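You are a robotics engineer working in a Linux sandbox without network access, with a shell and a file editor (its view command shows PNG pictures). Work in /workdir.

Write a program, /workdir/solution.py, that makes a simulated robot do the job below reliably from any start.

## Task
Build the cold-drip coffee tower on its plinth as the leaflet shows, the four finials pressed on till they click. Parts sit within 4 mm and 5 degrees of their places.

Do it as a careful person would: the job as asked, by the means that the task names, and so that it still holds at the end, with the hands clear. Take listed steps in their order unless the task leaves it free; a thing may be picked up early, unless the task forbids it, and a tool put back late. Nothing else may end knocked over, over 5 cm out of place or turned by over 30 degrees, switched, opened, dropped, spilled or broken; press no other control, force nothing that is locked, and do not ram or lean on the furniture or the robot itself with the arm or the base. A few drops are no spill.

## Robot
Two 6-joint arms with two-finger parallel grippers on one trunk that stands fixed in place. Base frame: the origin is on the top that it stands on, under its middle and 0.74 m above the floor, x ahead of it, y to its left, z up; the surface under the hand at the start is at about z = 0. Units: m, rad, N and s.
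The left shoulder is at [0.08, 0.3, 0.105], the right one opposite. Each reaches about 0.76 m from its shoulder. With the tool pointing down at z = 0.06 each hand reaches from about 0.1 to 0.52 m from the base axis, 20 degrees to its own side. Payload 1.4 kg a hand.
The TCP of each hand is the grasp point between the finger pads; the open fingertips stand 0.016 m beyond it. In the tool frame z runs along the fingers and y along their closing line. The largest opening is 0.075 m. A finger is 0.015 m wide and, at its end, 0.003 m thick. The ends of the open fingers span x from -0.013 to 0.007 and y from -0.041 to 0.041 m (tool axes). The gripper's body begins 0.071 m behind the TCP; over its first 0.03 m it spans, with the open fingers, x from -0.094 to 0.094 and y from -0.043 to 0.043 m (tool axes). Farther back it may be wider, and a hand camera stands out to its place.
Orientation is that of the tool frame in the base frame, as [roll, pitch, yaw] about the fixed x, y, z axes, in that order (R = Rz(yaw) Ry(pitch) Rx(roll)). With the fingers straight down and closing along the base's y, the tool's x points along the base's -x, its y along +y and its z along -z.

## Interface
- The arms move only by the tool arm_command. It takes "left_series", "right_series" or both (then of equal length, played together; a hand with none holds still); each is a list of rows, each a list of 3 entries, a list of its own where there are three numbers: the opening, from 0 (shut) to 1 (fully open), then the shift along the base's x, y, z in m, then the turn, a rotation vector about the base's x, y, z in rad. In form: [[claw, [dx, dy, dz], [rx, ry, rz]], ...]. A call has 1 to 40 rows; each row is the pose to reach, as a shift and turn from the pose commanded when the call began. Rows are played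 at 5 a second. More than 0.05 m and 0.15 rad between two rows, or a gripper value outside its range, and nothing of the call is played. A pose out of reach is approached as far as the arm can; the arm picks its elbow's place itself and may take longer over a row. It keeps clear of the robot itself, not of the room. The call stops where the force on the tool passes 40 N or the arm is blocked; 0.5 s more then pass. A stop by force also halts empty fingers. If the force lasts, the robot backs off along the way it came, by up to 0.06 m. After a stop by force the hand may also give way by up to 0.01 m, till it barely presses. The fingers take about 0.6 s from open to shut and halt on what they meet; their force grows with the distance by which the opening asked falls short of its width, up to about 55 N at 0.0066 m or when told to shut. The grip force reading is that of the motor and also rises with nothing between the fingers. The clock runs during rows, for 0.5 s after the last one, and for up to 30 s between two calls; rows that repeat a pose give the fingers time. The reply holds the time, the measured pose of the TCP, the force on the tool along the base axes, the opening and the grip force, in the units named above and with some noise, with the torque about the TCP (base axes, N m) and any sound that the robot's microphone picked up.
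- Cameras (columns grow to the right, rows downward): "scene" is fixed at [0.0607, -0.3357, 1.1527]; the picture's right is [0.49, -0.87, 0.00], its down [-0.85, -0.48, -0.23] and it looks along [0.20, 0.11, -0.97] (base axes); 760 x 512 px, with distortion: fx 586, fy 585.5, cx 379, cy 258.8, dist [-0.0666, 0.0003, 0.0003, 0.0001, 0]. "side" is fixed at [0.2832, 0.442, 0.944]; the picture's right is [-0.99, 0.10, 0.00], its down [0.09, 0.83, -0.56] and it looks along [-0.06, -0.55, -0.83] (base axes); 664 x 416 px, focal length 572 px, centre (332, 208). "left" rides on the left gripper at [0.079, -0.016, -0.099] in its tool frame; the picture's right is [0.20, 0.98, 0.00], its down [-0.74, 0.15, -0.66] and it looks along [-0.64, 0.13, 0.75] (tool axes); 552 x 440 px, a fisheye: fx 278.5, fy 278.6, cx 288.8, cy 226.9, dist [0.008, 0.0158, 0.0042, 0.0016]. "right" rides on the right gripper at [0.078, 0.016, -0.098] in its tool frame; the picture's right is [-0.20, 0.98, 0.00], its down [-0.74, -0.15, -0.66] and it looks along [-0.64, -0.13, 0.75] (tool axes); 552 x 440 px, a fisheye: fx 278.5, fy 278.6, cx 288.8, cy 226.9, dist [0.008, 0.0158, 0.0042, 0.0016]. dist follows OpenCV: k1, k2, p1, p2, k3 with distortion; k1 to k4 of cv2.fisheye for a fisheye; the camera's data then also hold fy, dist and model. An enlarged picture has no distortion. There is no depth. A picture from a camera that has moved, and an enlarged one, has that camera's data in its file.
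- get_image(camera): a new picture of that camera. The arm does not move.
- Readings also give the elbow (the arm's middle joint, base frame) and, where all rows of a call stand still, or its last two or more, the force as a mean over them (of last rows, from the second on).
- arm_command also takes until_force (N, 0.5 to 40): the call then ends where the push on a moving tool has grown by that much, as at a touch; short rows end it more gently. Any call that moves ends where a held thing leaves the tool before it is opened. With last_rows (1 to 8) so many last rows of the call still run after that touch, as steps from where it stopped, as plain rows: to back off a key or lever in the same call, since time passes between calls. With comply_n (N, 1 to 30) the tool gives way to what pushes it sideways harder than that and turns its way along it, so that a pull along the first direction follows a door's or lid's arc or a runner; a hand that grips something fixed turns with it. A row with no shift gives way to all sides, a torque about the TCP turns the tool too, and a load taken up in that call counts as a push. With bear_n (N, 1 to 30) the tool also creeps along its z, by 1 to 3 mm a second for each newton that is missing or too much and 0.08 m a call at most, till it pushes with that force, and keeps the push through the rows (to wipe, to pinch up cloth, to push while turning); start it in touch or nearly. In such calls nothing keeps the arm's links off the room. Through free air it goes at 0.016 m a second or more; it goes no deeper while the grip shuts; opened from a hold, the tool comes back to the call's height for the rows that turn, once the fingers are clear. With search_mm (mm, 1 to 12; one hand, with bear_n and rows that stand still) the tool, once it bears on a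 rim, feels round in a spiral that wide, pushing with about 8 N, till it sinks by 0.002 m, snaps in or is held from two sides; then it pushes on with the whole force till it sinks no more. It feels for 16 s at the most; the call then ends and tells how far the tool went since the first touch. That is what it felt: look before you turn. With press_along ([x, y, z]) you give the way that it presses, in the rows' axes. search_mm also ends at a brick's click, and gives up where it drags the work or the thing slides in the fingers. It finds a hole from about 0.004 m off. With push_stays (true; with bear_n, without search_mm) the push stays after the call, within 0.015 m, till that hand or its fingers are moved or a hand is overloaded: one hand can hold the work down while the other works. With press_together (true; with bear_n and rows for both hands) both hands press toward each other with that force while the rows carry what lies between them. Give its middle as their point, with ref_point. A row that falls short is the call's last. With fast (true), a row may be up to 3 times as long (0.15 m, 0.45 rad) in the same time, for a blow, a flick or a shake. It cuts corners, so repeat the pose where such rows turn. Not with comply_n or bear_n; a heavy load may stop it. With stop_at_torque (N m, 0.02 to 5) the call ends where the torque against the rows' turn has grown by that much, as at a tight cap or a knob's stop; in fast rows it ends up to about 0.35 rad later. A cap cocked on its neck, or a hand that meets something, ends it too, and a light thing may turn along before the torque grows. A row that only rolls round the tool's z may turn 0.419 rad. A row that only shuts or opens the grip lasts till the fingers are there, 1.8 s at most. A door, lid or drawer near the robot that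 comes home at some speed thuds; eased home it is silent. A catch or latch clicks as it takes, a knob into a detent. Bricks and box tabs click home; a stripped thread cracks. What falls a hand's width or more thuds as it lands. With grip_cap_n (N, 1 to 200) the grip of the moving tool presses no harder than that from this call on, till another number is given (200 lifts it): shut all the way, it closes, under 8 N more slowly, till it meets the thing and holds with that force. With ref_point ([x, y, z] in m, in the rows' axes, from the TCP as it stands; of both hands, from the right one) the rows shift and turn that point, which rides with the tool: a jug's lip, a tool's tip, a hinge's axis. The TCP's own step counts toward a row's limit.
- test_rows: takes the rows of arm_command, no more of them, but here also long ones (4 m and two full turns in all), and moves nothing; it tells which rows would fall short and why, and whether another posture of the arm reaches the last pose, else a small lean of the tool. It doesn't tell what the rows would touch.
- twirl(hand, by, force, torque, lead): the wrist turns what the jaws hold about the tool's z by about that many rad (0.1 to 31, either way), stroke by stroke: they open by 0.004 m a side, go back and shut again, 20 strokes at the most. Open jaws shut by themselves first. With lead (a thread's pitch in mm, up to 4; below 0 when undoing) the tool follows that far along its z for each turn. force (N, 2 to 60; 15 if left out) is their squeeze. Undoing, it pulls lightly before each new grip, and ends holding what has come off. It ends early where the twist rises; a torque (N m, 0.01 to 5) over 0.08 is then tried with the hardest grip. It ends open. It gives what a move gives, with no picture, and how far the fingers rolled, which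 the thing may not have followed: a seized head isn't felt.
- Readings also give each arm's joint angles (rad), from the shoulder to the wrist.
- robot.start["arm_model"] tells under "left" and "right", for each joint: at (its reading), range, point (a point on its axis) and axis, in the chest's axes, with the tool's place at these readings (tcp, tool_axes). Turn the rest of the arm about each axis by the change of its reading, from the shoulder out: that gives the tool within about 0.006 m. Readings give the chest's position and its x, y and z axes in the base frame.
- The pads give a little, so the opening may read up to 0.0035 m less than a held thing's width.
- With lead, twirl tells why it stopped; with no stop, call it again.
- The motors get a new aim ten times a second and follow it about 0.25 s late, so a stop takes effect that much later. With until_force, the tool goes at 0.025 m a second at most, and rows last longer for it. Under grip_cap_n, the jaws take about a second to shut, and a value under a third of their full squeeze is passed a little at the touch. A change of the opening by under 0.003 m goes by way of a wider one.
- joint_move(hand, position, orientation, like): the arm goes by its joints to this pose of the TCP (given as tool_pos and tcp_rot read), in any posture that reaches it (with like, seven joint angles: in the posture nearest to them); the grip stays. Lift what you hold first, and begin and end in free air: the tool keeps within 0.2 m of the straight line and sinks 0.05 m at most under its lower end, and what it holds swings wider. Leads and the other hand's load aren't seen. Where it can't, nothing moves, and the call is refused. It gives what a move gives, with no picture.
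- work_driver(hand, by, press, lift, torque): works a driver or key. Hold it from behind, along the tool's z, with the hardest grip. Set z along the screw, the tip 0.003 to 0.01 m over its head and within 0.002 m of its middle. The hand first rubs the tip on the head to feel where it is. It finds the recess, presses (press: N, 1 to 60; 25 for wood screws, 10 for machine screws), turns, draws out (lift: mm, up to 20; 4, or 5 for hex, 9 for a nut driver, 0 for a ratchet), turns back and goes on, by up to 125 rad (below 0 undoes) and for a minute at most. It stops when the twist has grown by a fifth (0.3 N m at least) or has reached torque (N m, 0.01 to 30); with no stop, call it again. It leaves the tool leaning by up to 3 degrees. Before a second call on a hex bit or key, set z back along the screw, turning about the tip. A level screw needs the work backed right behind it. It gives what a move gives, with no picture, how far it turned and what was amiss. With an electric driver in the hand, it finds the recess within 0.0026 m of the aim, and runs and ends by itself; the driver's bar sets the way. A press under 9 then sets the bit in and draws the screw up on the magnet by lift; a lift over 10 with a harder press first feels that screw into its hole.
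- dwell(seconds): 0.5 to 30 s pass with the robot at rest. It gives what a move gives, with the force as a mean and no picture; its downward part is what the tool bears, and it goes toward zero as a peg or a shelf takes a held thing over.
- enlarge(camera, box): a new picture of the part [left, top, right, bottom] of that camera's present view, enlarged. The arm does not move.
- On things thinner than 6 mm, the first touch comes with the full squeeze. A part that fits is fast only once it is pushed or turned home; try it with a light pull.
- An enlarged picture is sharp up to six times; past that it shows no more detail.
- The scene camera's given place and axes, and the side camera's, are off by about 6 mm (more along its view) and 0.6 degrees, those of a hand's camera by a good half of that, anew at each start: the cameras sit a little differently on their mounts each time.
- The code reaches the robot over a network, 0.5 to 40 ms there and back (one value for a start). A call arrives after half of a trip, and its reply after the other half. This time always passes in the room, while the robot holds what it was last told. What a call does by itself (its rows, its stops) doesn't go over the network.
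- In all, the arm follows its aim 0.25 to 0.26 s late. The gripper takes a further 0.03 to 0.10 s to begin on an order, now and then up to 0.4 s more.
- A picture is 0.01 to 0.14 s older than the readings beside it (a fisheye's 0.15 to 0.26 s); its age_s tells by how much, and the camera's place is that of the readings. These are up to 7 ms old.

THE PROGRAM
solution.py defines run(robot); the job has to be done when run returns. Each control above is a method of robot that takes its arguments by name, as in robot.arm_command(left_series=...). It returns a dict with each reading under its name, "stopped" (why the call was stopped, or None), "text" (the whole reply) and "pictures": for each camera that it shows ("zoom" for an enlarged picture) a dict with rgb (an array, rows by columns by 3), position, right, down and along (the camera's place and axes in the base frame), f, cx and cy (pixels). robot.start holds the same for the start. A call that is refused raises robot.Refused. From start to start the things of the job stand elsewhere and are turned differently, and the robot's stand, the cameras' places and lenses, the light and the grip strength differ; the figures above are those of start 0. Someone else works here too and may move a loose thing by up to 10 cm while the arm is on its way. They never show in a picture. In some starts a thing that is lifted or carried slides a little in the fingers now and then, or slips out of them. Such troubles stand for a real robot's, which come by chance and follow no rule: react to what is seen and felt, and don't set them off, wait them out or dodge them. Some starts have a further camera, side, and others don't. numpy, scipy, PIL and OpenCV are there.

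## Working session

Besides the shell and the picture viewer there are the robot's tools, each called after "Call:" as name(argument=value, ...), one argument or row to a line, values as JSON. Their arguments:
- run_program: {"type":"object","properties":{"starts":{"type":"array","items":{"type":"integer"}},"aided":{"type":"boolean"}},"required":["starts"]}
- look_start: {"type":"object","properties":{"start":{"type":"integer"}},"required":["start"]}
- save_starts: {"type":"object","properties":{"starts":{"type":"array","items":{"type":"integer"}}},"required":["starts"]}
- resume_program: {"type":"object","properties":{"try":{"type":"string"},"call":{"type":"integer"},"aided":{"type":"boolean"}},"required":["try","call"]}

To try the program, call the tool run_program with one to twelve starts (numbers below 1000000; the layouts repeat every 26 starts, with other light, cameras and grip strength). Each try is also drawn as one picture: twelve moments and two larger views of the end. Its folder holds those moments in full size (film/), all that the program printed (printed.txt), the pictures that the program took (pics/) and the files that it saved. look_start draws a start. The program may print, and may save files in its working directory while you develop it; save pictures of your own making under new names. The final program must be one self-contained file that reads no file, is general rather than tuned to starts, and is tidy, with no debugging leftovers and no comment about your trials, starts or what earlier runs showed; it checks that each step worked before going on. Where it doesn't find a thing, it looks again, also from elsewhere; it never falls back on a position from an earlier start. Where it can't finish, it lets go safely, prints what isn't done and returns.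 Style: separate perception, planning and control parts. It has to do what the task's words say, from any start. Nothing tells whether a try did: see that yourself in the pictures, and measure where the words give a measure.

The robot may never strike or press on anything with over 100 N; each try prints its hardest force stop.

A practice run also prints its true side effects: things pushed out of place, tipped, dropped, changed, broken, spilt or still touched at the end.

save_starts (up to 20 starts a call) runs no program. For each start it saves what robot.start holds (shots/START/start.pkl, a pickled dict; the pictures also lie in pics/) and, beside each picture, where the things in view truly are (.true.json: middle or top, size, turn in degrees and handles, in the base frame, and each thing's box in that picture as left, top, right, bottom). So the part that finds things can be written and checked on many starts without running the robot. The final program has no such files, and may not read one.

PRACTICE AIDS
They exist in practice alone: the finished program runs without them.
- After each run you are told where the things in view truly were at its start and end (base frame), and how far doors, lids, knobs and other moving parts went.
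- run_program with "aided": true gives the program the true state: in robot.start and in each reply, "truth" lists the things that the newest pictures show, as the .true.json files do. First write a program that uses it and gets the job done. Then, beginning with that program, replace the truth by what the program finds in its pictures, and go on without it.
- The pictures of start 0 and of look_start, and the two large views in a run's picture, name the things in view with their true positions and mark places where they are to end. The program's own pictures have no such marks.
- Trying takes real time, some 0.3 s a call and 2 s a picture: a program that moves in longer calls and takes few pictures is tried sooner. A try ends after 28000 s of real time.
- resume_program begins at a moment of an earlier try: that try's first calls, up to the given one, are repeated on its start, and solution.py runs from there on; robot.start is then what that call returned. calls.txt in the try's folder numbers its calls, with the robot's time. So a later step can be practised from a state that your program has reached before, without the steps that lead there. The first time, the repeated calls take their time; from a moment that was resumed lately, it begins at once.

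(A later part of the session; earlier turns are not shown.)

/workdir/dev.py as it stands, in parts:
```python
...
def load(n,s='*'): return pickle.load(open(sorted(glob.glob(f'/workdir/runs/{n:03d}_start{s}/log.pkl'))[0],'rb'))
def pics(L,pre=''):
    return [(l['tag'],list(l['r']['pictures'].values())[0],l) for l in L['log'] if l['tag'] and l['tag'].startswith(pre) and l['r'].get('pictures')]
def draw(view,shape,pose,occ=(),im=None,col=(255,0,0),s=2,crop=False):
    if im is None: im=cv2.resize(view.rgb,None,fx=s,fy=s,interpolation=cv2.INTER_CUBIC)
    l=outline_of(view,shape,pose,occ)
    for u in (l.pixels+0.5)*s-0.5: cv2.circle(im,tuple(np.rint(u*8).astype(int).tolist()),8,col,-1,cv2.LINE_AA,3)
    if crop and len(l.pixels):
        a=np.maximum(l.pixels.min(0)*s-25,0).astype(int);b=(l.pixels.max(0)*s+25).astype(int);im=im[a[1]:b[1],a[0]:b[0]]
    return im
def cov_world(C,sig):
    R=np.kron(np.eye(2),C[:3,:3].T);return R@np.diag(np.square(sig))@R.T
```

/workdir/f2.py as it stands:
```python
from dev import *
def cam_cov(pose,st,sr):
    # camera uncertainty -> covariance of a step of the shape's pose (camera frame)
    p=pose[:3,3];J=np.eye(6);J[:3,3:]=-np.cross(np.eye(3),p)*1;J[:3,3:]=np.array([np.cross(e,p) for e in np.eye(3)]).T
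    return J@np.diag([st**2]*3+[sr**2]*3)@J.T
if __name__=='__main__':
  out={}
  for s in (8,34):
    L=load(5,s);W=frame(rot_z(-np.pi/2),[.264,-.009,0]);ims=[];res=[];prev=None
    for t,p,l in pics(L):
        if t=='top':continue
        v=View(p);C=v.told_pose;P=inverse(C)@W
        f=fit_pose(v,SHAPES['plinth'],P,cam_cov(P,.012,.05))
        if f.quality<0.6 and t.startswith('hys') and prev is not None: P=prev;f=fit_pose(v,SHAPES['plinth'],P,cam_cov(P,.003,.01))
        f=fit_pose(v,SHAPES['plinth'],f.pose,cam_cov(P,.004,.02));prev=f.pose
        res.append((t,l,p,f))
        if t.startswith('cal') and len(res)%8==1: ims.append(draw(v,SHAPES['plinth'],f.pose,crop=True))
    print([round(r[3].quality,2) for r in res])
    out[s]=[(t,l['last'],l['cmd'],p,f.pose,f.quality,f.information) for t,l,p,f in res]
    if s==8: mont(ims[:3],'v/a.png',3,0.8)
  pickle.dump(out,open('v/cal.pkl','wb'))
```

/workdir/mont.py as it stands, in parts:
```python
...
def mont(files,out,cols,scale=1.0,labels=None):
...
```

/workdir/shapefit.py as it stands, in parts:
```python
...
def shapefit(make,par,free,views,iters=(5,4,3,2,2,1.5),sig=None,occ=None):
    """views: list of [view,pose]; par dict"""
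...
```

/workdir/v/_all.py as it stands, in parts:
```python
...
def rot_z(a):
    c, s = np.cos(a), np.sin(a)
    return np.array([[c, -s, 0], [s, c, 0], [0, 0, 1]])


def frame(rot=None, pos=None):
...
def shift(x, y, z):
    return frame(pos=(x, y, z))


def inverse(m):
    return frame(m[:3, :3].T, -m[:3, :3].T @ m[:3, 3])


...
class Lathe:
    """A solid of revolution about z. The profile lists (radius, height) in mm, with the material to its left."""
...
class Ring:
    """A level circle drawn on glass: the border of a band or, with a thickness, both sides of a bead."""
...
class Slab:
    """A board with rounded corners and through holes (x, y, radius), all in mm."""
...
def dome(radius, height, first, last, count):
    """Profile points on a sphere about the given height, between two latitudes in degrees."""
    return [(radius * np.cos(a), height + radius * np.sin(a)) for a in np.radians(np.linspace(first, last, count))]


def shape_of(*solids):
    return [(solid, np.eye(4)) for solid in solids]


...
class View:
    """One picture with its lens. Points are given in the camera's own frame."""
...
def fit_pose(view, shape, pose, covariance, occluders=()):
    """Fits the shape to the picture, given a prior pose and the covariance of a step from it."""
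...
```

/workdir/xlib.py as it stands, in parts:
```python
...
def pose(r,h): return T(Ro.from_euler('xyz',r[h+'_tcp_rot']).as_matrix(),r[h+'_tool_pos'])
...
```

View /workdir/v/a.png

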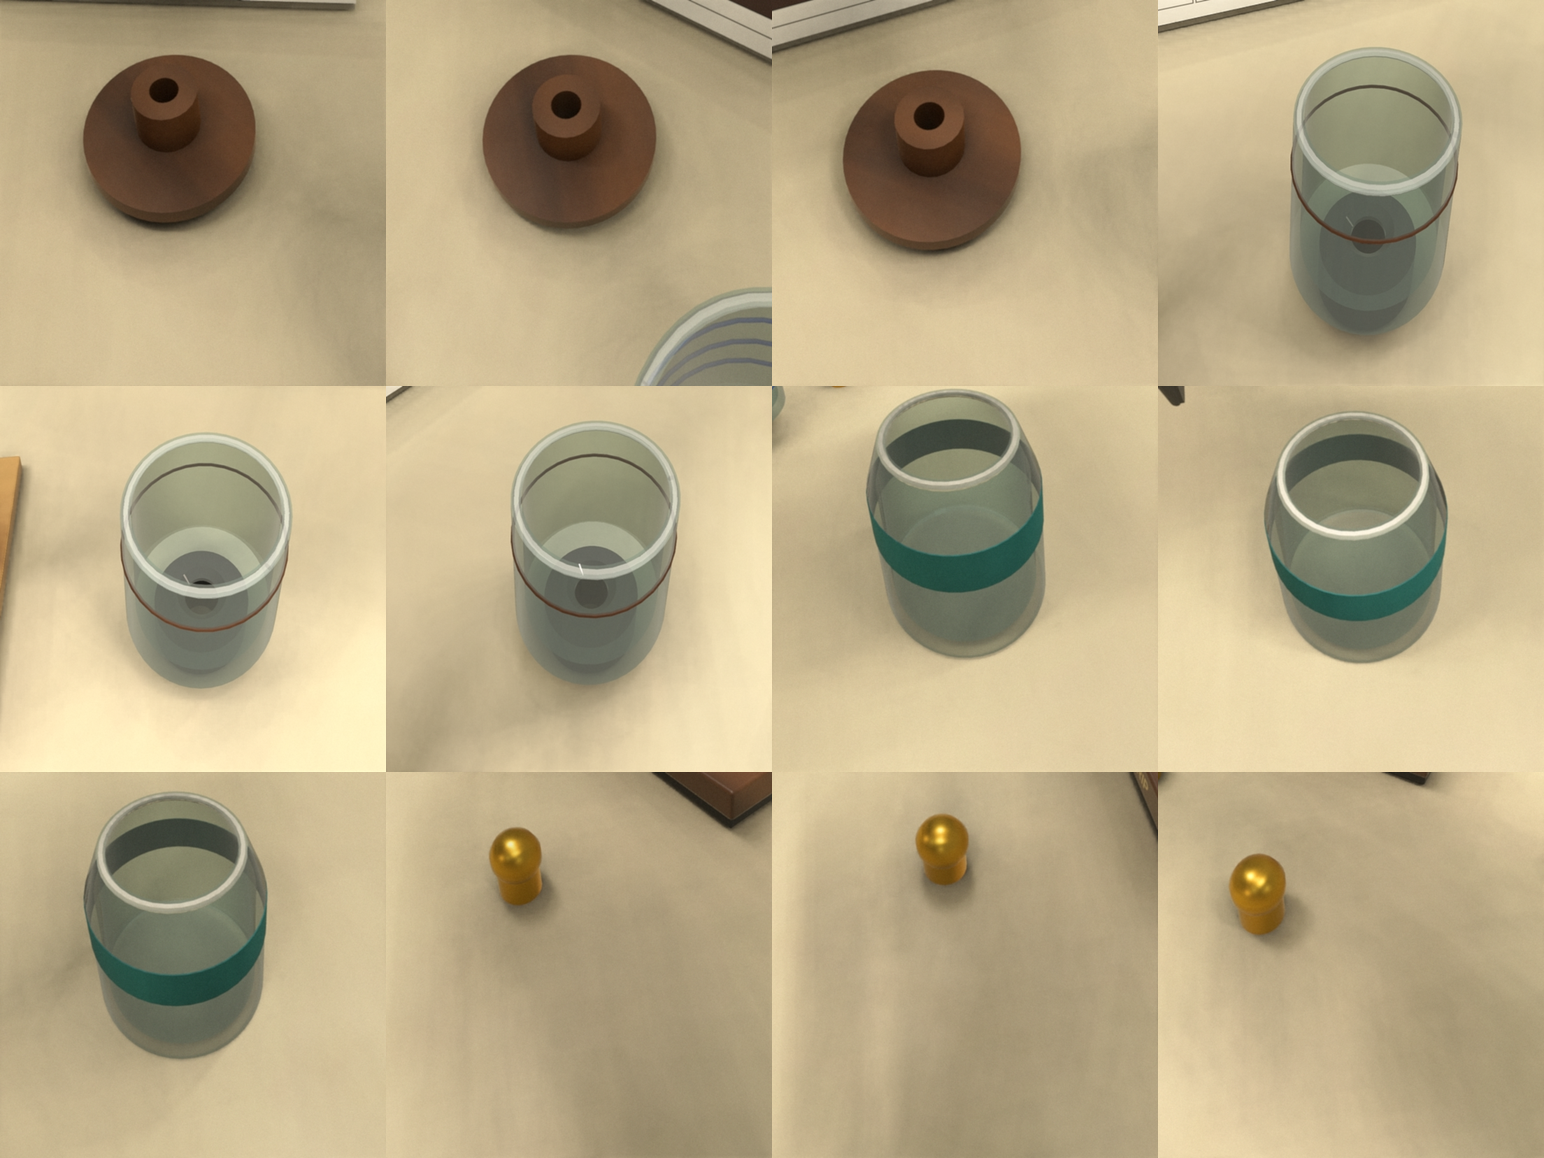

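```bash
cd /workdir
cat > f8.py <<'E'
from shapefit import *
from f2 import cam_cov
NM={'wooden leg':'leg','brass post':'post','tower shelf':'shelf','carafe':'carafe','narrow coffee cylinder':'cylinder','wide water flask':'flask','drip filter':'filter','valve needle':'needle','flask lid':'lid','finial':'finial'}
L6=load(6);L4=load(4);tr={t['name']:t for t in L6['start']['truth']};tr['finial']=dict(centre=[0.137,-0.074,0.012],yaw=0,foot_top_z=[0,0])
def pn(p,b,t): return [(p['pr'],b),(p['pr'],t-p['pc']),(p['pt'],t),(0,t)]
def vessel(p,n): return shape_of(Lathe([(p['hr'],0),(p['sr'],0),(p['sr'],p['sh']),(p['hr'],p['sh']),(p['hr'],0)]),Lathe([(0,p['b']),(p['r'],p['b']),(p['r'],p['H']-2),(0,p['H']-2)],clear=True,plain=(2,)),Ring(p['rr'],p['H']-p['rt']/2,p['rt']),*[Ring(p['lr'],p[f'l{i}'],p['lt']) for i in range(n)])
M={'leg':(lambda p:shape_of(Lathe([(0,0),(p['r'],0),(p['r'],p['b'])]+pn(p,p['b'],p['H']))),dict(r=8.5,b=84,H=105,pr=4,pc=2,pt=2.4)),
'post':(lambda p:shape_of(Lathe([(0,0),(p['r'],0),(p['r'],p['b'])]+pn(p,p['b'],p['H']))),dict(r=7,b=78,H=98,pr=4,pc=2,pt=2.4)),
'shelf':(lambda p:shape_of(Slab(p['L'],p['W'],0,p['H'],p['c'],[(0,0,p['R'])]+[(x,y,p['h']) for x in(-p['x'],p['x']) for y in(-p['y'],p['y'])])),dict(L=132,W=58,H=10,c=8,R=15.5,h=4.8,x=52,y=18)),
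'carafe':(lambda p:shape_of(Lathe([(0,0),(p['r'],0),(p['r'],p['s']),(p['rr']+1,p['H']-2),(0,p['H']-2)],clear=True,plain=(2,3)),Ring(p['rr'],p['H']-p['rt']/2,p['rt']),Ring(p['br'],p['b0']),Ring(p['br'],p['b1'])),dict(r=28,s=46,rr=21.8,H=62,rt=2.5,br=28.3,b0=30,b1=42)),
'cylinder':(lambda p:vessel(p,1),dict(hr=5,sr=14.8,sh=16,b=13,r=23.5,H=66,rr=22.5,rt=2.5,lr=23.7,lt=1,l0=50.5)),
'flask':(lambda p:vessel(p,3),dict(hr=5,sr=14.8,sh=16,b=13,r=28,H=72,rr=27,rt=2.5,lr=28.2,lt=1,l0=32,l1=44,l2=56)),
'filter':(lambda p:shape_of(Lathe([(0,0),(p['r'],0),(p['r'],p['t']),(p['s'],p['t']),(p['s'],p['k0']),(p['k'],p['k0']),(p['k'],p['k1']),(p['kt'],p['H']),(0,p['H'])])),dict(r=19.5,t=6,s=3,k0=46,k=6,k1=58,kt=4,H=60)),
'needle':(lambda p:shape_of(Lathe([(0,p['c0']),(p['c'],p['c0']),(p['c'],p['c1'])]+pn(p,p['c1'],p['H'])),Lathe([(0,-1),(p['u'],-1),(p['u'],p['c0']-.01),(0,p['c0']-.01)])),dict(c0=14,c=9,c1=18,H=94,pr=4,pc=2,pt=2.4,u=10.5)),
'lid':(lambda p:shape_of(Lathe([(p['h'],0),(p['s'],0),(p['s'],p['d0']),(p['r'],p['d0']),(p['r'],p['d1']),(p['k'],p['d1']),(p['k'],p['H']),(p['h'],p['H']),(p['h'],0)])),dict(h=5,s=24,d0=6,r=29,d1=10,k=11,H=24)),
'finial':(lambda p:shape_of(Lathe([(0,0),(p['s'],0),(p['s'],p['z']-p['r']*0.62)]+dome(p['r'],p['z'],-30,90,12),plain=(2,3))),dict(s=7.5,r=9.5,z=16.5))}
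ims=[];lab=[]
for name,n in NM.items():
    if len(sys.argv)>1 and n not in sys.argv[1:]: continue
    make,par=M[n];th=tr[name];W=frame(rot_z(np.radians(th['yaw'])),[*th['centre'][:2],th['foot_top_z'][0]]);views=[];qs=[]
    for L,pre in((L6,'near '),(L4,'near '),(L4,'side '),(L4,'top ')):
        for t,p,l in pics(L,pre+name)[-1 if pre!='near ' else 0:]:
            v=View(p);P=inverse(v.told_pose)@W;S=cam_cov(P,.010,.04) if pre=='near ' else cov_world(v.told_pose,[.007,.007,.001,.005,.005,.02])
            if pre=='top ': P=inverse(v.told_pose)@shift(.008,-.002,0)@W
            f=fit_pose(v,make(par),P,S);qs.append(round(f.quality,2))
            if f.quality>0.5: views.append([v,f.pose])
    print(n,qs)
    if not views: continue
    par=shapefit(make,par,[k for k in par if k not in('H',)] if n!='shelf' else [k for k in par if k!='x'],views,iters=(4,3,3,2,2,2,1.5))
    print('   ',[round(fit_pose(v,make(par),P,np.eye(6)*1e-8).quality,2) for v,P in views])
    if n in('carafe','cylinder','flask','finial'): ims.append(draw(views[0][0],make(par),views[0][1],crop=True)[::-1,::-1].copy());lab.append(n)
mont(ims,'v/a.png',4,0.7,lab)
E
time python3 f8.py
```

```text
leg [0.86, 0.83, 0.85, 0.9, 0.89, 0.92]
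r=8.17(0.04) b=84.16(0.07) pr=3.87(0.03) pc=1.55(0.08) pt=2.39(0.03)
    [0.89, 0.87, 0.85, 0.91, 0.88, 0.94]
post [0.8, 0.85, 0.84, 0.82, 0.87, 0.96]
r=6.72(0.03) b=78.03(0.07) pr=3.82(0.03) pc=1.61(0.08) pt=2.39(0.04)
    [0.84, 0.86, 0.85, 0.83, 0.89, 0.96]
shelf [0.87, 0.92, 0.92, 0.95, 0.96, 0.8, 0.88]
L=131.74(0.06) W=57.76(0.05) H=9.66(0.04) c=8.09(0.08) R=15.50(0.02) h=4.57(0.01) y=18.02(0.02)
    [0.94, 0.95, 0.97, 0.96, 0.96, 0.84, 0.93]
carafe [0.55, 0.52, 0.52, 0.6, 0.7, 0.62, 0.6]
r=28.95(0.05) s=45.37(0.14) rr=21.89(0.04) rt=2.27(0.02) br=29.00(0.05) b0=28.45(0.04) b1=42.91(0.04)
    [0.82, 0.82, 0.82, 0.87, 0.89, 0.84, 0.86]
cylinder [0.62, 0.55, 0.57, 0.7, 0.32, 0.64]
hr=5.39(0.03) sr=15.33(0.04) sh=14.84(0.06) b=14.78(0.08) r=24.52(0.05) rr=23.16(0.06) rt=2.22(0.02) lr=24.66(0.06) lt=0.67(0.02) l0=49.20(0.04)
    [0.79, 0.79, 0.77, 0.88, 0.75]
flask [0.63, 0.61, 0.62, 0.75, 0.79, 0.67, 0.64]
hr=5.31(0.03) sr=15.19(0.03) sh=14.98(0.07) b=15.00(0.08) r=28.89(0.04) rr=27.50(0.04) rt=2.21(0.02) lr=28.87(0.04) lt=0.76(0.01) l0=31.06(0.05) l1=43.21(0.04) l2=55.35(0.03)
    [0.78, 0.75, 0.75, 0.82, 0.84, 0.84, 0.77]
filter [0.76, 0.76, 0.77, 0.82, 0.19, 0.66, 0.77]
r=20.28(0.06) t=6.54(0.05) s=3.07(0.02) k0=45.82(0.08) k=6.14(0.03) k1=58.30(0.06) kt=4.62(0.03)
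    [0.87, 0.82, 0.85, 0.85, 0.74, 0.85]
needle [0.71, 0.75, 0.81, 0.74, 0.72, 0.8]
c0=13.54(0.08) c=9.01(0.05) c1=16.51(0.09) pr=3.93(0.02) pc=1.69(0.08) pt=2.50(0.04) u=11.06(0.05)
    [0.86, 0.83, 0.85, 0.86, 0.86, 0.91]
lid [0.84, 0.85, 0.85, 0.86, 0.75, 0.85]
h=4.83(0.03) s=23.86(0.29) d0=5.80(0.12) r=29.05(0.16) d1=9.87(0.09) k=10.98(0.06)
    [0.86, 0.86, 0.86, 0.85, 0.76, 0.86]
finial [0.92, 0.9, 0.95, 0.0, 0.0]
s=7.78(0.19) r=9.75(0.24) z=15.01(0.53)
    [0.88, 0.92, 0.93]
real	0m27.664s
user	0m25.905s
sys	0m1.682s
```

View /workdir/v/a.png

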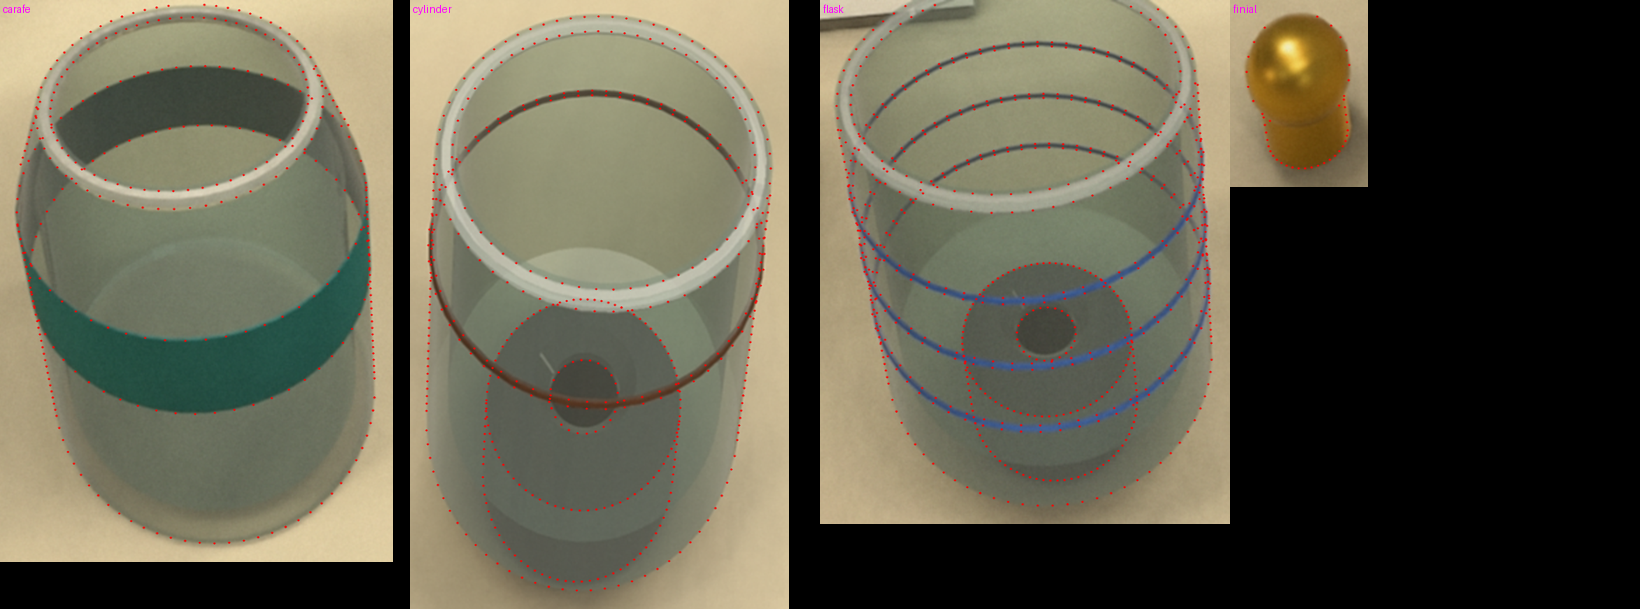

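```bash
cd /workdir && ls && ls src runs v | head -100
```

```text
ana.py
dev.py
e1.py
e2.py
e3.py
e4.py
e5.py
f1.py
f2.py
f3.py
f4.py
f5.py
f6.py
f7.py
f8.py
k0.py
mont.py
pics
runs
shapefit.py
shots
show.py
solution.py
src
start0
v
xlib.py
runs:
002_start8
003_start8
004_start8
005_start34
005_start8
006_start34
007_start8

src:
00_head.py
10_geom.py
20_solids.py
25_parts.py
30_view.py

v:
_all.py
a.png
b.png
cal.pkl
cal2.pkl
```

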